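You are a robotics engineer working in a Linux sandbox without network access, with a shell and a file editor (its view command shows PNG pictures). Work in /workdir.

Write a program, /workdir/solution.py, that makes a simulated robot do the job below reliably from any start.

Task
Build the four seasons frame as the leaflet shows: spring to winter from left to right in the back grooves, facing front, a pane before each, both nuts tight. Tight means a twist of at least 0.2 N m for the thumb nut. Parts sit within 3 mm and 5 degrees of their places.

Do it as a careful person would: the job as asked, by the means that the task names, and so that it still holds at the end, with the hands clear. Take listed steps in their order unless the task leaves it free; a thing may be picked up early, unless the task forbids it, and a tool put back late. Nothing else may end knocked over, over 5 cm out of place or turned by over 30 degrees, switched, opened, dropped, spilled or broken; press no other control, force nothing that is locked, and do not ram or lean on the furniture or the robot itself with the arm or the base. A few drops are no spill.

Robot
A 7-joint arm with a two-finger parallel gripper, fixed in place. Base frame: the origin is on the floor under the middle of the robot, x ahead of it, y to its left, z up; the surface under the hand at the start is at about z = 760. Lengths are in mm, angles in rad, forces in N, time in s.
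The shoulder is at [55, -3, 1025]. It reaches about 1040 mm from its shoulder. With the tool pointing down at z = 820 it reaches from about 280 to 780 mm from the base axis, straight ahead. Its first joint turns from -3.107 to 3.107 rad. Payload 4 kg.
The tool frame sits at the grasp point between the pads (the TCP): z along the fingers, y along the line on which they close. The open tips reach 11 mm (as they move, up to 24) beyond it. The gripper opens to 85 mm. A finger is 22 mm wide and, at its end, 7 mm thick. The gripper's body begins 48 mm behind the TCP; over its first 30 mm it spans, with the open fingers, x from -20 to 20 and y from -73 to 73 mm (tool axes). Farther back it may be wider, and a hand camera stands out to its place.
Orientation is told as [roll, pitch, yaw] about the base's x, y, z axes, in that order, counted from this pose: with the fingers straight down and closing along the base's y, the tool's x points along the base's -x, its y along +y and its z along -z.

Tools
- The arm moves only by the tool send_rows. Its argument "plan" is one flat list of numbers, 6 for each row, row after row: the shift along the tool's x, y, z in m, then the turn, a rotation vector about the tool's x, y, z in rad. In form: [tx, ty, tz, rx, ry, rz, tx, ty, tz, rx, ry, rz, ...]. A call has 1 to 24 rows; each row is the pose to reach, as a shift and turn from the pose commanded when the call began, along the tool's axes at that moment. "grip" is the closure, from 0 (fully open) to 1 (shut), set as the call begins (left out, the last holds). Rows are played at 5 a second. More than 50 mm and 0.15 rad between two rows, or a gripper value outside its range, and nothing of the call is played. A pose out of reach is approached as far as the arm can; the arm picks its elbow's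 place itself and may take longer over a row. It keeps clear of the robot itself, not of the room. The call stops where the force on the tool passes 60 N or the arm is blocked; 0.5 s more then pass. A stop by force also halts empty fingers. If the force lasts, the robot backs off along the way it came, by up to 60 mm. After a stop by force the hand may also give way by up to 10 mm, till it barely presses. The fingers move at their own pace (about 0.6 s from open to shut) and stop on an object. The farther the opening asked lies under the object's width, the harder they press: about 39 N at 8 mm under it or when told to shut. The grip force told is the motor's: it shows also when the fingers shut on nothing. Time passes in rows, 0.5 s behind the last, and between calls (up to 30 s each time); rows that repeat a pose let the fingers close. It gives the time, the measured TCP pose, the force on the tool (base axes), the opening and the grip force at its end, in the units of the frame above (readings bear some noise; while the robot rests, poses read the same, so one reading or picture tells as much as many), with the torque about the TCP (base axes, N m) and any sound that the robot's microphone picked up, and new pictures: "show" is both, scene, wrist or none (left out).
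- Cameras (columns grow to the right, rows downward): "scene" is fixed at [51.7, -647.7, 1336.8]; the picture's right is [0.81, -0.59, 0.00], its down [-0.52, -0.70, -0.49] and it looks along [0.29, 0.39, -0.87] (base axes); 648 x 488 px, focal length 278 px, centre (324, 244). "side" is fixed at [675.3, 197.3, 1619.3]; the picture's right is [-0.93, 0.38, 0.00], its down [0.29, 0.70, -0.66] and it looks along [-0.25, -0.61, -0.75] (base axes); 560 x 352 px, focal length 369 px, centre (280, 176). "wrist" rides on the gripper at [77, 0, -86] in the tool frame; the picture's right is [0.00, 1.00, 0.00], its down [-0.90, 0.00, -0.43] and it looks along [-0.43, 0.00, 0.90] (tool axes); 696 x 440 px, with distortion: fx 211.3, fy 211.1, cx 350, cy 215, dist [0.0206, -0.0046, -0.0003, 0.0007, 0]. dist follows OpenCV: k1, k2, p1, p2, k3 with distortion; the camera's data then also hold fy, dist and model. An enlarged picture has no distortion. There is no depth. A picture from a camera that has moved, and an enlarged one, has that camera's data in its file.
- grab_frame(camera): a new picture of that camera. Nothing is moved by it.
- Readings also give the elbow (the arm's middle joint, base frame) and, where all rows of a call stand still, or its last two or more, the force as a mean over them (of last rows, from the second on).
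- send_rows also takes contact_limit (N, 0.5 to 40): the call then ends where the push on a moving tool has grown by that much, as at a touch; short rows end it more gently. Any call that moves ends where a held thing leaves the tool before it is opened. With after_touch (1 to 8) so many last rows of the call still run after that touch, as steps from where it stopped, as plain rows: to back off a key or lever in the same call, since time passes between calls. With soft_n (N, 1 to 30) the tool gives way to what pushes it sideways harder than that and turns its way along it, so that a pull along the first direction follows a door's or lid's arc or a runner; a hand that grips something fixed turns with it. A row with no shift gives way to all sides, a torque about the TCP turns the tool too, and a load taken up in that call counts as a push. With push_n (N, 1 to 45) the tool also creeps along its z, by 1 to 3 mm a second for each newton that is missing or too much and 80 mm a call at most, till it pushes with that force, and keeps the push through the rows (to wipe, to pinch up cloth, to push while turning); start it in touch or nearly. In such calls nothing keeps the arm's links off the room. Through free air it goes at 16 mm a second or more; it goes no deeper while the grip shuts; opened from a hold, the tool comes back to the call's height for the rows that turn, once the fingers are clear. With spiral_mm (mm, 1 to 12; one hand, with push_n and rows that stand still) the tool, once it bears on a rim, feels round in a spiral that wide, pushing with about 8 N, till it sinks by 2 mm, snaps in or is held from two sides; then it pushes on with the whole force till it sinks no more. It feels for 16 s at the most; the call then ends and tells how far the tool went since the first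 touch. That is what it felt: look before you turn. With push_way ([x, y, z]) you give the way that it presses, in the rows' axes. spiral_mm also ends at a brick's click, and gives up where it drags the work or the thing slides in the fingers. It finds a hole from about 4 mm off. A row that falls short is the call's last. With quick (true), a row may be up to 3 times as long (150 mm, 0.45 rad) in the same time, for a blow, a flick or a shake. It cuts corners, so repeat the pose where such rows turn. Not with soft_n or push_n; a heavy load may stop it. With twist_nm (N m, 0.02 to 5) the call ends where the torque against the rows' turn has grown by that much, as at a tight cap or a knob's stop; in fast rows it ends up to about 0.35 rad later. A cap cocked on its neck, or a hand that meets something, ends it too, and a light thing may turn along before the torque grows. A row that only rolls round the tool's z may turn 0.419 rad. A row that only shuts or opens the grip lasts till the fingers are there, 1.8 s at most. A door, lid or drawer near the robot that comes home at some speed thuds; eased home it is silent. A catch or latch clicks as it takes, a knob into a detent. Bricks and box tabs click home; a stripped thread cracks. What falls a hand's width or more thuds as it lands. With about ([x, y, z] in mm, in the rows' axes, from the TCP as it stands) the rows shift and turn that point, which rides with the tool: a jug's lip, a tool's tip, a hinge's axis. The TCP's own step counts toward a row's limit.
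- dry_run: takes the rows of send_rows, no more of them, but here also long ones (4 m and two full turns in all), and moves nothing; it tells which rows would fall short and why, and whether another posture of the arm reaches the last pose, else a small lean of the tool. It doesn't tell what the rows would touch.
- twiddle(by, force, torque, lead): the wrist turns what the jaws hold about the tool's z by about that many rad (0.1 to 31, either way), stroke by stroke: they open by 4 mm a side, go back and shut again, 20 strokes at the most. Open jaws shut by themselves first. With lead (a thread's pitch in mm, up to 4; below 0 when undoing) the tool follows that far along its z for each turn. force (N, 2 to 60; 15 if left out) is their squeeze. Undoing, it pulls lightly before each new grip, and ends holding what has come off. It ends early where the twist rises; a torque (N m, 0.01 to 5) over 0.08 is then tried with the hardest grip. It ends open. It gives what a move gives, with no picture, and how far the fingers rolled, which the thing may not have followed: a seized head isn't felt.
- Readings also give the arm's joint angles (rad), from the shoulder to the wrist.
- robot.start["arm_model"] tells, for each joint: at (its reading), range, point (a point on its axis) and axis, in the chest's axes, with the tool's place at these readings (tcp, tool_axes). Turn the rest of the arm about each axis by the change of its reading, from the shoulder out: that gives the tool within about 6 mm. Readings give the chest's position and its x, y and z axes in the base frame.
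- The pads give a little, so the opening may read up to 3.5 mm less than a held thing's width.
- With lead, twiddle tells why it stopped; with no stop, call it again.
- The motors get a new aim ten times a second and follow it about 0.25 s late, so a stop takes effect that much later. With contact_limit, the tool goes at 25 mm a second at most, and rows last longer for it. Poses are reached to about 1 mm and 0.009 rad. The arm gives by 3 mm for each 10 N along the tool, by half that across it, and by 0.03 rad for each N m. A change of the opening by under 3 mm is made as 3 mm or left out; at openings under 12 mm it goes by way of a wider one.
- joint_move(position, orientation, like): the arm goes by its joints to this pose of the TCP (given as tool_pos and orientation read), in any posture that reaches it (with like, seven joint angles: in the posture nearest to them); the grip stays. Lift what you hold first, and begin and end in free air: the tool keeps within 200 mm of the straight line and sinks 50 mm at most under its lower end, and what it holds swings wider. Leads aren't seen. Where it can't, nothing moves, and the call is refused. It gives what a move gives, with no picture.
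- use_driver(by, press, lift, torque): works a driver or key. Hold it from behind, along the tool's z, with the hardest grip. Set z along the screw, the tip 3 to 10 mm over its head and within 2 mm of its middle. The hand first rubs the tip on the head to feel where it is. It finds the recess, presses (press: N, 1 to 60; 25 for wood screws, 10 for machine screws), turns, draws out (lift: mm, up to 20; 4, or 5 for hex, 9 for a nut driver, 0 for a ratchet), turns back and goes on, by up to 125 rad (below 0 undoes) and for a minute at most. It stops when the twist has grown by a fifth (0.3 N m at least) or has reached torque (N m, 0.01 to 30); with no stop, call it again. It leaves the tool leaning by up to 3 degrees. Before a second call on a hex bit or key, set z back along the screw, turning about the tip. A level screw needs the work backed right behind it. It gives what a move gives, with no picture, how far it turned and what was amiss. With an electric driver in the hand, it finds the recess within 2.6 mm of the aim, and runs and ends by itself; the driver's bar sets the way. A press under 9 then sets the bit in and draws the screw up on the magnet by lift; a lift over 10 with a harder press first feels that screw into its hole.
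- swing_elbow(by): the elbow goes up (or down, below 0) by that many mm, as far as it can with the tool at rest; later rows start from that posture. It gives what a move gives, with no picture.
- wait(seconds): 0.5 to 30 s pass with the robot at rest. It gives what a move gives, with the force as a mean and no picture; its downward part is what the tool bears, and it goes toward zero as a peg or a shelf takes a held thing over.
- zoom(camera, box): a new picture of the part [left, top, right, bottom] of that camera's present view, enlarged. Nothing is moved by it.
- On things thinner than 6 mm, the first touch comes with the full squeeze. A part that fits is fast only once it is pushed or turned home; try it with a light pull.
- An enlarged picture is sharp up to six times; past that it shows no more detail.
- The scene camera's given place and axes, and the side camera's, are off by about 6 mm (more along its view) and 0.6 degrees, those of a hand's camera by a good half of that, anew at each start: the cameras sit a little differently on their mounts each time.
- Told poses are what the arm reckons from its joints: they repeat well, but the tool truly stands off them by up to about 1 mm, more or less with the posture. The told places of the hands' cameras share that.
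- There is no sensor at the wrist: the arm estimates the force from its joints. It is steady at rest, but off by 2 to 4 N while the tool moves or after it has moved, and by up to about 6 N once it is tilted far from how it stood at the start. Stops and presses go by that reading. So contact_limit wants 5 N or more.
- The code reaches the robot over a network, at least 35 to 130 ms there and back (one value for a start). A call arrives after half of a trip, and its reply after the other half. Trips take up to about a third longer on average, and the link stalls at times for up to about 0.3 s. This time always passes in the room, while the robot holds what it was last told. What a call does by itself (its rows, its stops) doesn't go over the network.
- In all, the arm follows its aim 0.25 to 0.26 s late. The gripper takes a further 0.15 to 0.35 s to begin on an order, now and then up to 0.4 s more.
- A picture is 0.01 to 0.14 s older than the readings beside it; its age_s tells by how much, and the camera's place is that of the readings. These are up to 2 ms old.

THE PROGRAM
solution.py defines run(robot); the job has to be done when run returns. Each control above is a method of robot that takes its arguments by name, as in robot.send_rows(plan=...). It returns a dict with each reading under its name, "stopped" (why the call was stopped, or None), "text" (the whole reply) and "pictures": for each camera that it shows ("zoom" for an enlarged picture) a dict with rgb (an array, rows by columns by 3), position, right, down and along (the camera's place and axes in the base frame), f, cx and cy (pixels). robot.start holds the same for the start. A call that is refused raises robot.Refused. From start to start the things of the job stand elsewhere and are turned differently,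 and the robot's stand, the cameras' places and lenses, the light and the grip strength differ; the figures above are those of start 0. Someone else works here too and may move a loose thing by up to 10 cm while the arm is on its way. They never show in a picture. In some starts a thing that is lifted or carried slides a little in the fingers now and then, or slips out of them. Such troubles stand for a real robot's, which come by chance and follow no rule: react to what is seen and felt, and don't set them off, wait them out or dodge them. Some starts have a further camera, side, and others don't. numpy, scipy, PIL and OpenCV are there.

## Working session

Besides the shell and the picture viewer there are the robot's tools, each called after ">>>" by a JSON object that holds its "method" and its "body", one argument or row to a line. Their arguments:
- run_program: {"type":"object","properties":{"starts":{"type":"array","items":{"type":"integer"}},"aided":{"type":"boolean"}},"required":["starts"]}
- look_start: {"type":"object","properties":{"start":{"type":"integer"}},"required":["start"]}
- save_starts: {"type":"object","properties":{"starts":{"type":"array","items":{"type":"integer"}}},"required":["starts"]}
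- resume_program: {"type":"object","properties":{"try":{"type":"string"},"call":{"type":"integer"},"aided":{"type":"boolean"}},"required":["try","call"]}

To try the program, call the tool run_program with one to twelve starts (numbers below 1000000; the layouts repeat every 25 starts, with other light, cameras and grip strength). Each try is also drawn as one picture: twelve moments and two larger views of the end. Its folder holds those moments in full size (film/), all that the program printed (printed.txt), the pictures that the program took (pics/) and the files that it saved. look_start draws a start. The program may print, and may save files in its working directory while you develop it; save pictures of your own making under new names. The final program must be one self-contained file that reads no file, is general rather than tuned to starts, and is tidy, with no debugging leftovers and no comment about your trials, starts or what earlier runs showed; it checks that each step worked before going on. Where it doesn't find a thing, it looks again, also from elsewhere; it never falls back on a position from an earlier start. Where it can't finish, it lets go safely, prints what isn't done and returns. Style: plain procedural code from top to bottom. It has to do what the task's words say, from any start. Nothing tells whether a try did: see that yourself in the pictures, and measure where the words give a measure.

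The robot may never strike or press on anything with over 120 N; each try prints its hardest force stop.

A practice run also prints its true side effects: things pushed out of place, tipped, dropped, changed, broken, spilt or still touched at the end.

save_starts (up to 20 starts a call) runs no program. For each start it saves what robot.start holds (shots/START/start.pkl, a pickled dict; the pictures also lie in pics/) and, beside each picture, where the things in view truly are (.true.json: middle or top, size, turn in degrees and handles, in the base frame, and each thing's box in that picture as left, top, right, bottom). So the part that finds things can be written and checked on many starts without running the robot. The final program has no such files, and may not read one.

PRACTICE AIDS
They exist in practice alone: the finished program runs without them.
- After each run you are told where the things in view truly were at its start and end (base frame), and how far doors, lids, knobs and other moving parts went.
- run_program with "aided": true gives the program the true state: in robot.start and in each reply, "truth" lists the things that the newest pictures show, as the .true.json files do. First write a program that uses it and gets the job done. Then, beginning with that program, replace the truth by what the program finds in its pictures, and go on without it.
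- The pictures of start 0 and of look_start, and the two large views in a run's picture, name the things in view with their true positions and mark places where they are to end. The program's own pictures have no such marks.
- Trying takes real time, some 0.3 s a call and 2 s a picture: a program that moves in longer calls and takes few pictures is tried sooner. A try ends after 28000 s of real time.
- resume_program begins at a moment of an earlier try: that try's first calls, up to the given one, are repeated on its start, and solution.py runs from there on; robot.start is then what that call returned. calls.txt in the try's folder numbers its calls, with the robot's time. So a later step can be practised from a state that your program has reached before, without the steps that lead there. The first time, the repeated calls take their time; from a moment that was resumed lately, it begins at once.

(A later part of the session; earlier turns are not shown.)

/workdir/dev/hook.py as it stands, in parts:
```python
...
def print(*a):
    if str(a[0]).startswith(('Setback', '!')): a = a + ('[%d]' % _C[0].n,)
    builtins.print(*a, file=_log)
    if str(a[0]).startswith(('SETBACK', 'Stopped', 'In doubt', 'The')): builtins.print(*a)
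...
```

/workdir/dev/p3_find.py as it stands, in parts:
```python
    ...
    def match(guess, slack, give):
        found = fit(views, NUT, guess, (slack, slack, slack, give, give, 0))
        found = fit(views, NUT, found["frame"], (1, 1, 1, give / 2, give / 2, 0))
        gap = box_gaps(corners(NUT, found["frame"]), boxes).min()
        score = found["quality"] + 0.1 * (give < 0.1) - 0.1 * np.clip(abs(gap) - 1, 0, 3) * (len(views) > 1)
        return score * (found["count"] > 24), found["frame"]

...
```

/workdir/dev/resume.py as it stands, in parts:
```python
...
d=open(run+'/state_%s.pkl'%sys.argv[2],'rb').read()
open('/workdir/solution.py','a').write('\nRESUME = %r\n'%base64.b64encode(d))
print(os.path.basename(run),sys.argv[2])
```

```bash
cd /workdir && cat dev/p4_take.py
```

```text
# ---------------------------------------------------------------- gripping, carrying and setting down

def grasp_costs(job, tools, width, boxes, reach=EASY_REACH):
    """How awkward it is to close or open the fingers on a width at each tool pose; infinite if it can't be done."""
    tools = np.asarray(tools)
    costs = np.full(len(tools), np.inf)
    able = np.flatnonzero(-tools[:, 2, 2] > np.cos(STEEPEST))
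    able = able[workable(job, tools[able], reach) & workable(job, raised(tools[able], 20), reach)
                & workable(job, within_reach(job, raised(tools[able], 130)))] if len(able) else able
    able = able[hand_gaps(tools[able], width, boxes).min(1) > -1.6]
    tools = tools[able]
    backs = [tools @ pose((0, 0, -back)) for back in np.linspace(3, APPROACH, 4)]
    gaps = np.min([hand_gaps(way, width + PLAY, boxes) for way in backs + [raised(backs[-1], 40)]]
                  + [hand_gaps(raised(tools, height), width, boxes) for height in (20, 55)], axis=0)
    behind_work = carried(inv(job["base"]) @ tools, hand_balls(width)[:, :3])[..., 1].max(1) - 170
    cost = (0.2 * np.sum(np.maximum(4 - gaps, 0) ** 2, axis=1) + 0.3 * np.maximum(behind_work, 0)
            + 8 * np.arccos(np.clip(-tools[:, 2, 2], -1, 1)) ** 2)
    costs[able] = np.where(gaps.min(1) > 0.5, cost, np.inf)
    return costs


def grasps_from_above(point, azimuth):
    """Tool poses with the shut fingertips at a point, the most upright first."""
    return [tool_pose(point, azimuth, pitch) @ pose((0, 0, -fingertip(0)))
            for pitch in np.radians(sorted(range(-32, 33, 2), key=abs))]


def usual_grasp(job, part, frame):
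    """The tool pose on a standing part from which it can go straight into the frame, or None."""
    if lean(frame) > 0.15:
        return None
    point, width = USUAL_GRIPS[part["name"]]
    azimuth = heading(frame) + np.pi * (abs(wrap(heading(frame) - bearing(frame))) > 2.5)
    for lift, reach in product((0, 4.5), (EASY_REACH, FULL_REACH)):
        tools = [raised(t, lift + 6 * abs(t[2, 0])) for t in grasps_from_above(apply(frame, point), azimuth)]
        for tool, cost in zip(tools, grasp_costs(job, tools, width, known_boxes(job), reach)):
            if np.isfinite(cost):
                return tool
    return None


def repeat_costs(part, tools):
    """Costs that rise as tool poses come near those with which a part was missed."""
    marks = carried(tools, HAND_MARKS)
    return sum(50 * np.exp(-np.linalg.norm(marks - apply(tool, HAND_MARKS), axis=2).max(1) / 15) for tool in part["tried"])


def close_on(job, part, grasp, width):
    """Brings the open fingers round a part, shuts them and makes sure that they hold it."""
    part["tried"].append(grasp)
    follow(job, [grasp, grasp], 10, contact_limit=12)
    if np.linalg.norm(difference(grasp, job["tool"])[:3]) > 3.5 or abs(set_opening(job, 0) - width) > 2.4:
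        trace(job, 'missed', inv(grasp) @ job["tool"])
        raise Setback("the fingers did not get round a %s" % part["name"])
    part["tried"].clear()


def take(job, part, frame, grasp, width):
    """Grips a part that lies at frame and lifts it a little; one that stands askew is first eased upright."""
    travel(job, within_reach(job, grasp @ pose((0, 0, -APPROACH))), grip=closure(width + PLAY))
    close_on(job, part, grasp, width)
    held = inv(job["tool"]) @ frame
    trace(job, 'gripped', held)
    across = held[:3, np.argmax(np.abs(held[1, :3]))]
    pads = pose((0, 0, fingertip(width) - 10))
    held = pads @ pose(axes=rot(np.cross(across * np.sign(across[1]), (0, 1, 0)))) @ inv(pads) @ held
    held[1, 3] -= apply(held, part["model"]["bulk"].mean(1))[1]
    job.update({"held": held, "hold width": job["width"]})
    if 0.03 < lean(frame) < 0.15 and part["name"] != "rail":
        follow(job, [levelled(frame, frame[2, 3]) @ inv(frame) @ job["aim"]] * 3)
    follow(job, [raised(job["aim"], 20)], 8)


def view_held(job, part):
    return in_hand(job, look(job, corners(part["model"], job["tool"] @ job["held"]), 15))


def swung(job, angle, shift):
    """How the held part would sit after swinging and sliding between the pads."""
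    pads = pose((0, 0, fingertip(job["hold width"]) - 8))
    return pads @ pose(shift, rot((0, angle, 0))) @ inv(pads) @ job["held"]


def measure_held(job, part, rest, slack):
    """Finds how a part sits in the fingers: its height by a touch with the part at rest, its lean from two pictures.

    slack tells how far, in mm, the part may have moved sideways between the fingers.
    """
    travel(job, raised(rest, 26) @ inv(job["held"]))
    views = [view_held(job, part)]
    if not touch(job, 36):
        raise Setback("a %s is not in the fingers as it was" % part["name"])
    frame = job["tool"] @ job["held"]
    debug('touch', round(rest[2, 3] - frame[2, 3], 2))
    job["held"] = inv(job["tool"]) @ raised(frame, rest[2, 3] - frame[2, 3])
    glide(job, [raised(rest, 14) @ inv(job["held"])], 10)
    views.append(view_held(job, part))
    across, upward = np.abs(job["held"][1, :3]), np.abs(rest[2, :3])
    spread = np.r_[0.4 * across + 0.15 * upward + slack * np.maximum(1 - across - upward, 0),
                   0.006 + 0.014 * slack * across]
    found = fit(views, part["model"], job["held"], spread)
    if found["quality"] < 0.3:
        level = job["tool"][:3, :3].T @ np.cross(job["tool"][:3, 1], (0, 0, 1))
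        fits = [fit(views, part["model"], swung(job, angle, aside * level), spread)
                for angle, aside in product((-0.2, -0.1, 0, 0.1, 0.2), range(-15, 16, 5))]
        found = max([found] + [other for other in fits if other["quality"] > 0.45], key=evidence)
    job["held"] = found["frame"]
    debug('truth', truth_in(job, part, job['tool'] @ job["held"]))
    return job["held"]


def height_over(job, held, frame):
    return (inv(frame) @ job["tool"] @ held)[2, 3]


def enter_corner_first(job, held, mouth, corner, play, tilt, press):
    """Dips a leading corner into an opening, slides it against the opening's side and sets the part upright.

    Tells whether the part has entered.
    """
    corner, tilt = np.array(corner, float), np.array(tilt)
    side = np.sign(corner)

    def tool_for(outward, depth, share):
        axes = rot(share * tilt)
        spot = corner + side * outward - (0, 0, depth)
        return mouth @ pose(spot - axes @ corner, axes) @ inv(held)

    glide(job, [tool_for(play - 1.8, -9, 1)], 20)
    align(job, tool_for(play - 1.8, -3, 1), apply(held, corner))
    trace(job, 'aligned', inv(mouth) @ job["tool"] @ held @ pose(corner))
    follow(job, [tool_for(play - 1.8, press, 1)], 2)
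    trace(job, 'dipped', inv(mouth) @ job["tool"] @ held @ pose(corner))
    follow(job, [tool_for(play + 2.2, press, 1)], 1)
    trace(job, 'slid', inv(mouth) @ job["tool"] @ held @ pose(corner))
    follow(job, [tool_for(play + 1.5, press + 0.5, 0.5), tool_for(play + 0.5, press + 1.5, 0.2),
                 tool_for(0, press + 3, 0)], 4)
    trace(job, 'upright', inv(mouth) @ job["tool"] @ held @ pose(corner))
    return height_over(job, held, mouth) < -press - 0.5


def free_table(job):
    """The middle of the free strip of table in front of the base."""
    return job["base"] @ pose((0, -100, -BASE_HEIGHT))


def half_inserted(job, part):
    """The pose of a plate that is deep enough in its grooves to be let go."""
    return raised(job["base"] @ part["seat"], POST_TOP - 28)


def resting_places(job, part, frame):
    """Poses in which a part can be let go, each with a cost for the work that then remains.

    A post is stood on its tenon, and the rail is put on its rests. A plate goes into its grooves, or across the tops
    of two posts, where the hand has room to take it by its end. Failing that, a part is laid on the free table.
    Places that would leave it much as it is at frame are left out.
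    """
    shape, name, base, strip = part["model"], part["name"], job["base"], free_table(job)
    middle, twins = shape["bulk"].mean(1), shape["twins"]

    def laid(cost, place, *turns):
        axes = np.linalg.multi_dot([np.eye(3)] * 2 + [rot(turn) for turn in turns])
        rests = [place @ pose(axes=axes) @ pose(-middle) @ twin for twin in twins]
        return [(cost, raised(rest, place[2, 3] - corners(shape, rest)[:, 2].min())) for rest in rests]

    about_y, about_z = np.eye(3)[1:] * np.pi / 2
    if name == "rail":
        rests = laid(0, job["post board"] @ part["place"])
        rests += [rest for place, slant in product((strip, job["post board"] @ part["place"]), (-0.9, 0.9))
                  for rest in laid(80, place, (slant, 0, 0))]
    elif name == "post":
        rests = [(0, strip @ pose((x, 15, 0), rot_z(k * np.pi / 6))) for x in (-80, 0, 80) for k in range(12)]
        rests += laid(80, strip, about_y) + laid(80, strip, about_y, about_z)
    else:
        extras = (0, 30) if name == "picture" else (0, 0, 0, 0)
        x, turn = (BAYS[2], -0.3) if (inv(base) @ job["plate board"])[0, 3] < 0 else (BAYS[1], np.pi + 0.3)
        rests = laid(50, base @ pose((x, 0, POST_TOP), rot_z(turn)), about_y, about_z)[:len(extras)]
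        rests += [rest for slant, spin in product((-0.55, 0.55), (0, 1))
                  for rest in laid(120, strip, (0, slant, 0), about_z, spin * about_y)]
        rests = [(cost + extras[1] * (rest[2, 1] > 0), rest) for cost, rest in rests]
        rests += [(extra, half_inserted(job, part) @ twin) for extra, twin in zip(extras, twins)]

    def alike(rest):
        shift = base[:3, :3].T @ (apply(rest, middle) - apply(frame, middle))
        return np.all(np.abs(shift) < (90, 15, 8)) and (name != "post" or rest[:3, 2] @ frame[:3, 2] > 0.95)

    return [(cost, rest) for cost, rest in rests if cost < 50 or not alike(rest)]


def best_rests(job, part, frame, grips, width):
    """For each grip (a tool pose in the part's frame), the cost of the best resting place, and that place."""
    extras, rests = (np.array(column) for column in zip(*resting_places(job, part, frame)))
    tools = np.concatenate([rest @ grips for rest in rests])
    costs = grasp_costs(job, tools, width, known_boxes(job)).reshape(len(rests), -1) + extras[:, None]
    return costs.min(0), rests[costs.argmin(0)]


def possible_grips(job, part, frame, kind):
    """The grips of one kind (tool poses in the part's frame) that the hand can take with the part at frame, and their costs."""
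    axis, width, points, least = kind
    grips, costs = [], []
    for side, angle, point, depth in product((1, -1), np.radians(range(0, 360, 15)), points, (0, 1.2, 5, 11)):
        across = side * np.eye(3)[axis]
        along = rot(angle * across) @ np.eye(3)[axis - 1]
        grips.append(pose(point + (least + depth - fingertip(width)) * along, np.c_[np.cross(across, along), across, along]))
        costs.append(-0.5 * depth)
    grips = np.array(grips)
    costs = np.where(hand_gaps(grips, width, part["model"]["boxes"]).min(1) > -0.6, costs, np.inf)
    costs += grasp_costs(job, frame @ grips, width, known_boxes(job)) + repeat_costs(part, frame @ grips)
    return grips[np.isfinite(costs)], costs[np.isfinite(costs)]


def plan_regrasp(job, part, frame):
    """The best way to take a part as it lies and to set it down more handily: (grasp, width, rest), or None."""
    best_cost, best = np.inf, None
    for kind in part["model"]["grips"]:
        grips, costs = possible_grips(job, part, frame, kind)
        if len(grips):
            more, rests = best_rests(job, part, frame, grips, kind[1])
            index = np.argmin(costs + more)
            debug('plan', kind[1], len(grips), round(costs[index], 1), round(more[index], 1))
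            if costs[index] + more[index] < best_cost:
                best_cost, best = costs[index] + more[index], (frame @ grips[index], kind[1], rests[index])
    return best


def plan_pinch(job, part, frame):
    """A less firm way to take a part, for moving it to the free table: (grasp, width), or None.

    The fingers may take it by its very end, and they close level even if it lies aslant between them.
    """
    shape = part["model"]
    middle, length = shape["bulk"].mean(1), np.argmax(np.ptp(shape["bulk"], axis=1))
    for axis, width, points, least in shape["grips"]:
        across, rise = frame[:3, axis], frame[2, axis]
        if abs(rise) < 0.42:
            turn = rot(np.cross(across, across * (1, 1, 0)) / np.sqrt(1 - rise ** 2))
            level = pose(apply(frame, middle) - (0, 0, abs(rise) * width / 2), turn @ frame[:3, :3]) @ pose(-middle)
            ends = [np.where(np.arange(3) == length, end, middle) for end in shape["bulk"][length] + (2, -2)]
            for places in (points, ends):
                grips, costs = possible_grips(job, part, level, (axis, width, places, least))
                if len(grips):
                    return level @ grips[np.argmin(costs)], width * (1 - 0.25 * rise ** 2)
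    return None


def lower(job, rest, height):
    """Lowers the held part from a height over rest until it bears on something, and takes the weight off again."""
    glide(job, [raised(rest, height) @ inv(job["held"])], 15)
    if touch(job, height + 6):
        follow(job, [raised(job["aim"], job["tool"][2, 3] - job["aim"][2, 3] + 0.3)] * 2)
    trace(job, 'down', inv(rest) @ job["tool"] @ job["held"])


def draw_back(job):
    """Draws the open hand back along its fingers, and up."""
    back = job["aim"] @ pose((0, 0, -APPROACH))
    follow(job, [back], 15)
    follow(job, [clear_above(job, back)])


def set_down(job, part, rest):
    """Carries the held part to a resting place, lets go of it there and draws the hand back."""
    for twin in part["model"]["twins"]:
        if part["model"] is PLATE and np.allclose(half_inserted(job, part) @ twin, rest):
            insert_plate(job, part, twin, 3.0)
            return
    measure_held(job, part, rest, 2.5)
    lower(job, rest, 4)
    release(job, job["width"] + PLAY)
    part["set down"] = True
    draw_back(job)


def lay_down(job, part):
    """Lays the held part onto the free table just as it hangs."""
    frame = job["tool"] @ job["held"]
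    points = np.r_[corners(part["model"], frame), apply(job["tool"], hand_balls(job["width"])[:6, :3])]
    rest = pose(free_table(job)[:3, 3] - (*points[:, :2].mean(0), points[:, 2].min())) @ frame
    travel(job, within_reach(job, raised(rest, 40) @ inv(job["held"])))
    lower(job, rest, 18)
    release(job, job["width"] + PLAY)
    draw_back(job)


def shove_moves(job, part, frame):
    """The level moves that are open to a part, those that bring it to the freest table first."""
    points, boxes = apply(frame, bulk_points(part["model"])), known_boxes(job)
    moves = []
    for angle, length in product(np.arange(12) * np.pi / 6, (15, 30, 60, 90)):
        way = rot_z(heading(job["base"]) + angle)[:, 0]
        swept = points + np.arange(5, length + 1, 2.5)[:, None, None] * way
        if box_gaps(swept + (0, 0, 1.5), boxes).min() > -0.5:
            ends = swept[-1] * (1, 1, 0) + (0, 0, TABLE_Z)
            room = sum(np.minimum(box_gaps(ends + (0, 0, height), boxes[1:]), enough).min()
                       for height, enough in ((3, 15), (14, 25), (75, 60)))
            astray = max(abs(apply(inv(job["base"]), ends.mean(0))[1] - 10) - 112, 0)
            repeats = sum(max(way @ earlier, 0) ** 4 for earlier in part["shoved"])
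            moves.append((room - 0.1 * length - 3 * astray - 10 * repeats, length * way))
    return [move for _, move in sorted(moves, key=lambda m: -m[0])]


def plan_shove(job, part, frame):
    """Where the shut fingers can go down beside a part, and the level move with which they can then shove it."""
    boxes, own = known_boxes(job), placed_boxes(part["model"], frame)
    points = apply(frame, bulk_points(part["model"]))
    hands, awkward = [], []
    for turn, slant in product(np.radians(range(-150, 151, 15)), ((0, 0), (0, 0.25), (0, -0.25), (0, 0.5), (0.3, 0), (-0.3, 0))):
        hand = tool_pose((0, 0, 0), heading(job["base"]) + np.pi / 2 + turn) @ pose(axes=rot((*slant, 0)))
        tips = apply(hand, [(x, y, fingertip(0)) for x in (-11, 11) for y in (-7, 7)])
        hands.append(pose(-tips[tips[:, 2] < tips[:, 2].min() + 0.1].mean(0)) @ hand)
        awkward.append(0.1 * abs(turn) + 10 * np.linalg.norm(slant))
    for move in shove_moves(job, part, frame):
        way = move / np.linalg.norm(move)
        aside, best_cost, best = (points - points.mean(0)) @ np.cross((0, 0, 1), way), np.inf, None
        for lane, back, sink in product(range(-30, 31, 10), (10, 15, 22), (0, 4, 9)):
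            inside = points[np.abs(aside - lane) < 6]
            if len(inside):
                spot = inside[np.argmin(inside @ (way + (0, 0, 0.5)))] - back * way
                tools = pose((*spot[:2], max(spot[2] - sink, points[:, 2].min()))) @ np.array(hands)
                able = np.flatnonzero(workable(job, tools) & workable(job, pose(move) @ tools))
                for shift, things in [((0, 0, z), own + boxes) for z in (1.6, 12, 40)] + [
                        (share * (move + (back - 7) * way) + (0, 0, 1.6), boxes) for share in (1, 0.2, 0.4, 0.6, 0.8)]:
                    able = able[hand_gaps(pose(shift) @ tools[able], 0, things).min(1) > 1]
                for index in able:
                    cost = awkward[index] + 0.2 * abs(lane) - 0.2 * sink - 0.1 * back
                    if cost < best_cost:
                        best_cost, best = cost, (tools[index], move + (back - 7) * way)
        if best is not None:
            return best
    raise Setback("a %s lies where the hand can't get at it" % part["name"])


def shove(job, part, frame):
    """Shoves a part that can't be gripped as it lies toward a freer place."""
    tool, move = plan_shove(job, part, frame)
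    debug('drag', (inv(job['base']) @ tool)[:3, 2:].T.round(1).tolist(), (job['base'][:3, :3].T @ move).round())
    part["shoved"].append(move / np.linalg.norm(move))
    part["tried"].clear()
    travel(job, raised(tool, 30), grip=1.0)
    follow(job, [raised(tool, 8)], 5, contact_limit=8)
    if touch(job, job["aim"][2, 3] - tool[2, 3] + 3):
        tool = raised(tool, job["tool"][2, 3] - tool[2, 3] + 0.7)
    trace(job, 'pressed', inv(tool) @ job["tool"])
    follow(job, [tool, tool])
    follow(job, [pose(move) @ tool], 4, contact_limit=10)
    trace(job, 'dragged', inv(tool) @ job["tool"])
    follow(job, [pose(-4 * part["shoved"][-1] + (0, 0, 2)) @ job["aim"]])
    part["last seen"] = pose(move) @ frame


def make_handy(job, part, frame):
    """Brings a part that has fallen or is hard to reach a step nearer to its usual grip."""
    if len(part["tried"]) < 4:
        plan = plan_regrasp(job, part, frame)
        if plan is not None:
            grasp, width, rest = plan
            debug('regrasp', width, 'tool z', (inv(job['base']) @ grasp)[:3, 2].round(2), 'rest', (inv(job['base']) @ rest)[:3, 2:].T.round(1).tolist(), (inv(job['base']) @ rest @ inv(frame) @ grasp)[:3, 2].round(2))
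            take(job, part, frame, grasp, width)
            set_down(job, part, rest)
            return
        plan = plan_pinch(job, part, frame)
        if plan is not None:
            debug('pinch', plan[1], (inv(job['base']) @ plan[0])[:3, 2:].T.round(1).tolist())
            take(job, part, frame, *plan)
            lay_down(job, part)
            return
    shove(job, part, frame)


def nut_boxes(spots):
    return [box for spot in spots for box in placed_boxes(NUT, pose(spot + (0, 0, 8)))]


def lay_nut_flat(job, spots):
    """Sets the held nut down, as nearly upright as the hand can turn it, on a part of the post board free of spots."""
    held = job["held"]
    pitch = np.clip(np.arctan2(held[0, 2], -held[2, 2]), *NUT_PITCHES)
    tools, costs = [], []
    for y, turn, share in product((-10, -50, 30), np.radians(range(-150, 151, 30)), (1, 0.7, 0)):
        place = job["post board"] @ pose((0, y, 1.2))
        tool = tool_pose(place[:3, 3], bearing(place) + turn, share * pitch) @ pose(-nut_middle(held))
        tools.append(raised(tool, place[2, 3] - lowest_point(job, tool)))
        crowding = sum(max(60 - np.linalg.norm((place[:3, 3] - spot)[:2]), 0) for spot in spots)
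        costs.append(crowding + 100 * (1 - share) * abs(pitch) + 0.1 * abs(turn))
    tool = tools[np.argmin(grasp_costs(job, tools, 2 * NUT_RADIUS, known_boxes(job) + nut_boxes(spots)) + costs)]
    travel(job, raised(tool, 18))
    follow(job, [tool, tool], 3, contact_limit=8)
    release(job, 40)
    draw_back(job)


def put_away(job, part, plainly):
    """Sets down the held part: in a handy place if there is one, else as it hangs onto the free table."""
    if part["name"] == "nut":
        lay_nut_flat(job, [])
        return
    frame = job["tool"] @ job["held"]
    costs, rests = best_rests(job, part, frame, inv(job["held"])[None], job["hold width"])
    if np.isfinite(costs[0]) and not plainly:
        set_down(job, part, rests[0])
    else:
        lay_down(job, part)


def let_go(job):
    """After a setback: sets down what the fingers still hold and brings the hand clear."""
    for attempt in range(4):
        try:
            job["aim"] = job["tool"]
            if job["held"] is not None:
                put_away(job, job["part"], attempt > 0)
            else:
                set_opening(job, job["width"] + PLAY)
                draw_back(job)
            return
        except (Setback, job["robot"].Refused) as trouble:
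            print("Setback while letting go:", trouble)
```

```bash
cd /workdir && cat dev/p2_motion.py; cat dev/hook.py
```

```text
# ---------------------------------------------------------------- moving and looking
# "job" is one dict that holds the robot, its latest readings and all that has been found.

def note(job, reply):
    """Keeps the readings of a reply, and makes sure that what the fingers held is still in them."""
    axes = Rotation.from_euler("xyz", reply["orientation"]).as_matrix() @ TOOL_DOWN
    job.update(tool=pose(reply["tool_pos"], axes), width=reply["width"], joints=reply["joint angles"])
    if job["held"] is not None and (job["width"] < job["hold width"] - 2.2 or "left the tool" in str(reply["stopped"])):
        job["part"]["last seen"] = job["tool"] @ job["held"]
        job["held"] = None
        raise Setback("a %s slipped out of the fingers" % job["part"]["name"])
    return reply


def closure(width):
    """The grip value that opens the fingers to this width."""
    return float(np.clip(1 - width / 85.0, 0, 1))


def tool_pose(position, azimuth, pitch=0.0):
    """Fingers down, camera on the side of the azimuth; pitch swings the fingers to that side."""
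    return pose(position, rot_z(azimuth + np.pi) @ TOOL_DOWN @ rot([0, pitch, 0]))


def raised(frame, height):
    return pose((0, 0, height)) @ frame


def wrap(angle):
    return (angle + np.pi) % (2 * np.pi) - np.pi


def bearing(frame):
    return np.arctan2(frame[1, 3], frame[0, 3])


def arm_span(job, tools):
    """The line from the shoulder to the wrist, for one tool pose or for many."""
    tools = np.asarray(tools)
    return tools[..., :3, 3] - WRIST_TO_TCP * tools[..., :3, 2] - job["shoulder"]


def postures(job, tools):
    """For each tool pose, the joint angles that reach it with the elbow straight up."""
    arm = arm_span(job, tools)
    span, azimuth = np.linalg.norm(arm, axis=1), np.arctan2(arm[:, 1], arm[:, 0])
    elbow = np.arccos(np.clip((span ** 2 - UPPER_ARM ** 2 - FOREARM ** 2) / (2 * UPPER_ARM * FOREARM), -1, 1))
    shoulder = np.arccos(arm[:, 2] / span) - np.arctan2(FOREARM * np.sin(elbow), UPPER_ARM + FOREARM * np.cos(elbow))
    forearm = Rotation.from_euler("ZY", np.c_[azimuth, shoulder + elbow]).as_matrix()
    wrist = forearm.transpose(0, 2, 1) @ np.asarray(tools)[:, :3, :3]
    return np.c_[azimuth, shoulder, 0 * span, elbow, -np.arctan2(wrist[:, 1, 2], wrist[:, 0, 2]),
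                 np.arccos(np.clip(wrist[:, 2, 2], -1, 1)), np.arctan2(wrist[:, 2, 1], wrist[:, 2, 0])]


def posture_pose(job, angles):
    """The tool pose that such joint angles give."""
    upper_arm = pose(job["shoulder"], rot_z(angles[0]) @ rot((0, angles[1], 0))) @ pose((0, 0, UPPER_ARM))
    forearm = upper_arm @ pose(axes=rot((0, angles[3], 0))) @ pose((0, 0, FOREARM))
    wrist = rot_z(-angles[4]) @ rot((0, angles[5], 0)) @ rot_z(np.pi - angles[6])
    return forearm @ pose(axes=wrist) @ pose((0, 0, WRIST_TO_TCP))


def workable(job, tools, reach=EASY_REACH):
    """Which tool poses the arm can take with ease."""
    span, wrist = np.linalg.norm(arm_span(job, tools), axis=1), np.abs(postures(job, tools)[:, 4:])
    limits = np.where(wrist[:, 1:2] < STRAIGHT_WRIST_LIMITS[1], STRAIGHT_WRIST_LIMITS, WRIST_LIMITS)
    return (span > NEAR_REACH) & (span < reach) & np.all(wrist < limits, axis=1)


def within_reach(job, tools):
    """One tool pose or many, shifted toward or away from the robot as far as is needed to reach them."""
    arm = arm_span(job, tools)
    level = np.linalg.norm(arm[..., :2], axis=-1, keepdims=True)
    near, far = (np.sqrt(np.maximum(reach ** 2 - arm[..., 2:] ** 2, 0)) for reach in (NEAR_REACH + 1, EASY_REACH - 1))
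    moved = np.array(tools, float)
    moved[..., :2, 3] += arm[..., :2] * (np.clip(level, near, far) / level - 1)
    return moved


def follow(job, poses, stride=40.0, **options):
    """Moves the tool along straight lines through the poses. Tells whether it got through."""
    path, start = [], job["aim"]
    for end in poses:
        step = difference(start, end)
        count = max(1, int(np.ceil(max(np.linalg.norm(step[:3]) / stride, np.linalg.norm(step[3:]) / 0.13))))
        path += [shifted(start, step * (k + 1) / count) for k in range(count)]
        start = end
    for first in range(0, len(path), 24):
        rows = [difference(job["aim"], p) * (1e-3, 1e-3, 1e-3, 1, 1, 1) for p in path[first:first + 24]]
        reply = note(job, job["robot"].send_rows(plan=np.ravel(rows).tolist(), **options))
        job["aim"] = path[first:first + 24][-1]
        if reply["stopped"]:
            job["aim"] = job["tool"]
            return False
    return True


def glide(job, poses, stride=40.0, **options):
    """A move through free air, which ends at rest."""
    for way in (list(poses) + [poses[-1]], [poses[-1]] * 4):
        if not follow(job, way, stride, **options):
            raise Setback("the arm was stopped on its way")
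        miss = difference(job["aim"], job["tool"])
        job["aim"] = shifted(job["aim"], 0.3 * miss)
        if np.linalg.norm(miss[:3]) < 6:
            return
        debug('short', miss.round(2), job['joints'])
    raise Setback("the arm did not reach its pose")


def lowest_point(job, tool):
    """The height of the lowest point of the hand and what it holds, at this tool pose."""
    balls = hand_balls(job["width"])
    lowest = np.min(apply(tool, balls[:, :3])[:, 2] - balls[:, 3])
    if job["held"] is not None:
        lowest = min(lowest, corners(job["part"]["model"], tool @ job["held"])[:, 2].min())
    return lowest


def clear_above(job, tool):
    """The pose, raised until the hand and what it holds are above all things of the kit."""
    return within_reach(job, raised(tool, max(0, CARRY_Z - lowest_point(job, tool))))


def untwist(job):
    """Brings an arm whose joints have wandered back to its usual posture, high above the table."""
    tool = within_reach(job, raised(clear_above(job, job["aim"]), 60))
    glide(job, [clear_above(job, job["aim"]), tool])
    angles = Rotation.from_matrix(tool[:3, :3] @ TOOL_DOWN).as_euler("xyz")
    try:
        note(job, job["robot"].joint_move(position=tool[:3, 3].tolist(), orientation=angles.tolist(),
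                                          like=postures(job, [tool])[0].tolist()))
    except job["robot"].Refused as refusal:
        print("The arm keeps its posture:", refusal)


def travel(job, goal, **options):
    """Up to a safe height, across on the way that the arm's joints take, and down to the goal."""
    if abs(job["joints"][2]) > 0.9:
        debug('untwist', job["joints"], job['reply']['time'])
        untwist(job)
    start, end = clear_above(job, job["aim"]), clear_above(job, goal)
    first, last = postures(job, [start, end])
    first[6] = job["joints"][6] + wrap(first[6] - job["joints"][6])
    between = np.linspace(first, last, 2 + int(np.abs(last - first).max() / 0.5))[1:-1]
    glide(job, [start] + [clear_above(job, posture_pose(job, angles)) for angles in between] + [end, goal], **options)


def align(job, goal, point):
    """Brings a point that rides with the tool over the place that it has at the goal pose."""
    glide(job, [goal], 15)
    for _ in range(2):
        miss = apply(job["tool"], point) - apply(goal, point)
        if np.linalg.norm(miss[:2]) < 0.6:
            break
        job["aim"] = pose(miss) @ goal
        follow(job, [goal, goal])


def set_opening(job, width):
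    """Opens or shuts the fingers where they are, and tells the opening that results."""
    note(job, job["robot"].send_rows(plan=[0.0] * 6, grip=closure(width)))
    return job["width"]


def release(job, width):
    """Lets go of what the fingers hold."""
    job["part"]["last seen"] = job["tool"] @ job["held"]
    job["held"] = None
    set_opening(job, width)


def touch(job, depth):
    """Lowers the tool until what it holds bears on something. Tells whether it did within depth."""
    floor = job["aim"][2, 3] - depth
    while not follow(job, [raised(job["aim"], floor - job["aim"][2, 3])], 1.5, contact_limit=6):
        start = job["tool"][2, 3]
        follow(job, [raised(job["aim"], -2)] * 2)
        if job["tool"][2, 3] > start - 1.1:
            return True
    return False


def picture_frame(picture):
    axes = np.array([picture["right"], picture["down"], picture["along"]], float).T
    return pose(picture["position"], Rotation.from_matrix(axes).as_matrix())


def look(job, points=None, margin=12):
    """A view from the hand's camera, enlarged as far as it still shows these points."""
    lens = job["lens"]
    size = np.array(lens["rgb"].shape[1::-1], float)
    centre, half = size / 2, size / 2
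    if points is not None:
        eye = {"frame": job["tool"] @ job["mount"] @ job["correction"], "f": lens["f"],
               "centre": np.array([lens["cx"], lens["cy"]])}
        pixels = np.clip(project(eye, points), 0, size)
        low, high = pixels.min(0) - margin, pixels.max(0) + margin
        half = size / 2 * np.clip(np.max((high - low) / size), 1 / 6, 1)
        centre = np.clip((low + high) / 2, half, size - half)
    box = np.r_[centre - half, centre + half].tolist()
    picture = job["robot"].zoom(camera="wrist", box=box)["pictures"]["zoom"]
    return make_view(picture, picture_frame(picture) @ job["correction"], hand_boxes(job["tool"], job["width"]))


def in_hand(job, view):
    """The view with all its poses counted from the tool."""
    back = inv(job["tool"])
    return dict(view, frame=back @ view["frame"], boxes=[(back @ f, limits) for f, limits in view["boxes"]])


def corners(part, frame):
    return apply(frame, part["edges"].reshape(-1, 3))


def camera_pose(job, eye, azimuth, pitch=0.0):
    """The tool pose that puts the hand's camera at eye, or nearer to the robot if that is too far."""
    tool = tool_pose(eye, azimuth, pitch)
    tool[:3, 3] -= tool[:3, :3] @ job["mount"][:3, 3]
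    return within_reach(job, tool)


def look_around(job, points, eyes, height):
    """Views of some points from above. Each eye tells its offset from their middle (outward, leftward) and a pitch."""
    middle = np.mean(points, axis=0)
    azimuth = np.arctan2(middle[1], middle[0])
    views = []
    for outward, leftward, pitch in eyes:
        eye = np.r_[middle[:2], TABLE_Z] + rot_z(azimuth) @ (outward, leftward, height)
        travel(job, camera_pose(job, eye, azimuth, pitch), grip=0.0)
        views.append(look(job, points))
    return views


# ---- development hooks
import pickle, sys, time, builtins
_log = open('log.txt', 'w', buffering=1)
def print(*a):
    if str(a[0]).startswith(('Setback', '!')): a = a + ('[%d]' % _C[0].n,)
    builtins.print(*a, file=_log)
    if str(a[0]).startswith(('SETBACK', 'Stopped', 'In doubt', 'The')): builtins.print(*a)
def truth_nut(job, stud):
    T = job['robot'].grab_frame(camera='wrist').get('truth') or []
    return [(t['centre'], t['yaw']) for t in T if t['name'] == 'thumb nut' and np.linalg.norm(np.array(t['centre']) - stud[:3, 3]) < 20]
np.set_printoptions(suppress=True, linewidth=200)
_C = []; _fit = fit; _n = [0]; _LOG = []
def fit(views, part, guess, spread, others=()):
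    r = _fit(views, part, guess, spread, others)
    _n[0] += 1
    who = sys._getframe(1).f_code.co_name
    if who in ('match_nut', '<genexpr>', 'match'):
        _n[0] -= 1
        return r
    return report(who, views, part, guess, spread, others, r)
_match_nut = match_nut
def match_nut(job, views, centre):
    slack = 3
    t = time.process_time()
    r = _match_nut(job, views, centre)
    _n[0] += 1
    report('match_nut %.1fs %s' % (time.process_time() - t, r is not None), views, NUT, pose(centre), slack, (), _fit(views, NUT, pose(centre) if r is None else r, [.01]*3+[0]*3))
    return r
def report(who, views, part, guess, spread, others, r):
    print('  fit%03d %s q=%.2f n=%d' % (_n[0], who, r['quality'], r['count']), r['frame'][:3, 3].round(1), 'yaw %.1f lean %.1f' % (np.degrees(heading(r['frame'])), np.degrees(lean(r['frame']))), 'd', (difference(guess, r['frame'])*[1,1,1,57.3,57.3,57.3]).round(1))
    for i, v in enumerate(views):
        cv2.imwrite('fit%03d_%d.jpg' % (_n[0], i), draw(v, part, r, i)[..., ::-1], [cv2.IMWRITE_JPEG_QUALITY, 85])
    pickle.dump(dict(views=[dict({k: x for k, x in v.items() if k not in ('features', 'rgb')}, png=cv2.imencode('.png', v['rgb'])[1]) for v in views], part=part, guess=guess, spread=spread, others=others, frame=r['frame']), open('fit%03d.pkl' % _n[0], 'wb'))
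    return r
_note = note
def note(job, reply):
    job['reply'] = reply
    for line in reply['text'].split('\n'):
        if not line.startswith(('time', 'tool_pos', 'orient', 'ft_f', 'mean f', 'wrist_t', 'width', 'grasp_f', 'joint', 'elbow', 'chest')):
            print('  [%.0f s, call %d] %s' % (reply['time'], getattr(job['robot'], 'n', 0), line[:140]))
    return _note(job, reply)
def trace(job, tag, frame=None):
    print('  %s t=%.0f' % (tag, job['reply']['time']), '' if frame is None else (difference(np.eye(4), frame)*[1,1,1,57.3,57.3,57.3]).round(1), 'F', job['reply']['ft_force'], 'w', job['width'])
class Counted:
    def __init__(self, robot, n=0):
        _C[:] = [self]; self._r = robot; self.n = n; self.start = robot.start; self.Refused = robot.Refused; self.last = robot.start
    def __getattr__(self, name):
        f = getattr(self._r, name)
        def g(**k):
            self.last = f(**k)
            self.n += 1
            return self.last
        return g
def checkpoint(job):
    n = job['robot'].n
    lens = dict(job['lens'], rgb=job['lens']['rgb'].shape)
    pickle.dump(dict({k: v for k, v in job.items() if k not in ('robot', 'reply')}, lens=lens, n=n, fits=_n[0]), open('state_%d.pkl' % n, 'wb'))
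    print('== checkpoint call', n, 't', job['reply']['time'], ''.join(p['state'][0] for p in job['parts']))
def truth_in(job, part, frame):
    T = job['robot'].last.get('truth')
    if not T: return None
    T = T['things'] if isinstance(T, dict) else T
    c = apply(frame, part['model']['boxes'][-1][1].mean(1)); T = [t for t in T if 'board' not in t['name']] or T
    if part['name'] == 'post': c = apply(frame, (0, 0, 51))
    if part['name'] == 'nut': c = nut_middle(frame)
    t = min(T, key=lambda t: np.linalg.norm(np.array(t['centre']) - c))
    return t['name'], (frame[:3, :3].T @ (np.array(t['centre']) - c)).round(1), t['yaw'], t['tilt']
_run = run
def run(robot):
    if 'RESUME' in globals():
        import base64
        job = pickle.loads(base64.b64decode(RESUME))
        job['robot'] = Counted(robot, job['n']); _n[0] = job['fits']
        job['lens']['rgb'] = np.zeros(job['lens']['rgb'], np.uint8)
        job['reply'] = robot.start
        return guarded(globals().get('experiment', build), job, job['robot'])
    c = Counted(robot)
    return guarded(_run, c, c)
def guarded(f, arg, c):
    try:
        f(arg)
        print('ALL DONE')
    except Setback as e:
        import traceback
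        print('SETBACK at call', c.n, e, [fr.name for fr in traceback.extract_tb(e.__traceback__)])
        for cam in ('wrist', 'scene'):
            r = c.grab_frame(camera=cam)
def debug(*a):
    print('  #', *a)
```

```bash
cd /workdir && cat > dev/build.sh <<'EOF'
#!/bin/bash
cd /workdir
cat dev/p0_head.py dev/p1_vision.py dev/p1b_search.py dev/p2_motion.py dev/p3_find.py dev/p4_take.py dev/p5_job.py > solution.py
if [ "$1" != final ]; then cat dev/dbg.py dev/hook.py $1 >> solution.py; else python3 dev/strip.py; fi
python3 -c "import ast;ast.parse(open('/workdir/solution.py').read())"
EOF
cat > dev/strip.py <<'EOF'
import re, ast, builtins
s = open('/workdir/solution.py').read()
s = ''.join(l for l in s.splitlines(True) if not re.match(r'\s*(debug|trace|checkpoint)\(', l))
s = re.sub(r'\n{4,}', '\n\n\n', s).rstrip() + '\n'
open('/workdir/solution.py', 'w').write(s)
tree = ast.parse(s)
top = set()
for n in tree.body:
    if isinstance(n, (ast.FunctionDef, ast.ClassDef)): top.add(n.name)
    elif isinstance(n, (ast.Import, ast.ImportFrom)): top |= {(a.asname or a.name).split('.')[0] for a in n.names}
    else: top |= {x.id for x in ast.walk(n) if isinstance(x, ast.Name) and isinstance(x.ctx, ast.Store)}
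loads = {x.id for x in ast.walk(tree) if isinstance(x, ast.Name) and isinstance(x.ctx, ast.Load)}
print('unused top-level:', sorted(top - loads - {'run'}))
for f in tree.body:
    if isinstance(f, ast.FunctionDef):
        st = {x.id for x in ast.walk(f) if isinstance(x, ast.Name) and isinstance(x.ctx, ast.Store)}
        st |= {x.arg for x in ast.walk(f) if isinstance(x, ast.arg)} | {x.name for x in ast.walk(f) if isinstance(x, ast.FunctionDef) and x is not f}
        st |= {x.name for x in ast.walk(f) if isinstance(x, ast.ExceptHandler) and x.name}
        ld = {x.id for x in ast.walk(f) if isinstance(x, ast.Name) and isinstance(x.ctx, ast.Load)}
        un = st - ld - {'_'}; und = ld - st - top - set(dir(builtins)); sh = st & top
        if un or und or sh: print(f.name, 'unused', un, 'undefined', und, 'shadows', sh)
print('lines', s.count('\n'), 'longest', max(map(len, s.splitlines())), 'over 120:', sum(len(l) > 120 for l in s.splitlines()))
EOF
bash dev/build.sh final; grep -n "truth\|debug\|trace\|reply'\]" solution.py; grep -n "#" solution.py | cut -c1-160
```

```text
unused top-level: []
outline unused set() undefined set() shadows {'corners'}
circle unused set() undefined set() shadows {'y'}
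uprights unused set() undefined set() shadows {'y'}
with_grips unused set() undefined set() shadows {'y'}
base_model unused set() undefined set() shadows {'y'}
post_board_model unused set() undefined set() shadows {'y'}
plate_board_model unused set() undefined set() shadows {'y'}
kit_parts unused set() undefined set() shadows {'y'}
hand_balls unused set() undefined set() shadows {'y'}
fit unused set() undefined set() shadows {'travel'}
search_around unused set() undefined set() shadows {'y'}
find_loose unused set() undefined set() shadows {'y'}
find_nut unused set() undefined set() shadows {'y'}
plan_shove unused set() undefined set() shadows {'y'}
lay_nut_flat unused set() undefined set() shadows {'y'}
insert_plate unused set() undefined set() shadows {'y'}
lines 1980 longest 129 over 120: 11
15:# The kit's measures. Heights on the frame count from the top face of its base.
35:# Where the fingertips usually grip each part, and its width there.
41:# The colour of each picture's tree, as a share of its white border's.
45:# The robot.
61:# ---------------------------------------------------------------- geometry
113:# ---------------------------------------------------------------- part models
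114:# A model holds the edges that show in pictures and the boxes that hide things.
327:# ---------------------------------------------------------------- fitting models to pictures
476:# ---------------------------------------------------------------- searching pictures for a part in any pose
586:# ---------------------------------------------------------------- moving and looking
587:# "job" is one dict that holds the robot, its latest readings and all that has been found.
818:# ---------------------------------------------------------------- finding the things
1257:# ---------------------------------------------------------------- gripping, carrying and setting down
1663:# ---------------------------------------------------------------- fitting the parts into the frame
1806:# ---------------------------------------------------------------- the thumb nuts
1923:# ---------------------------------------------------------------- the whole job
```

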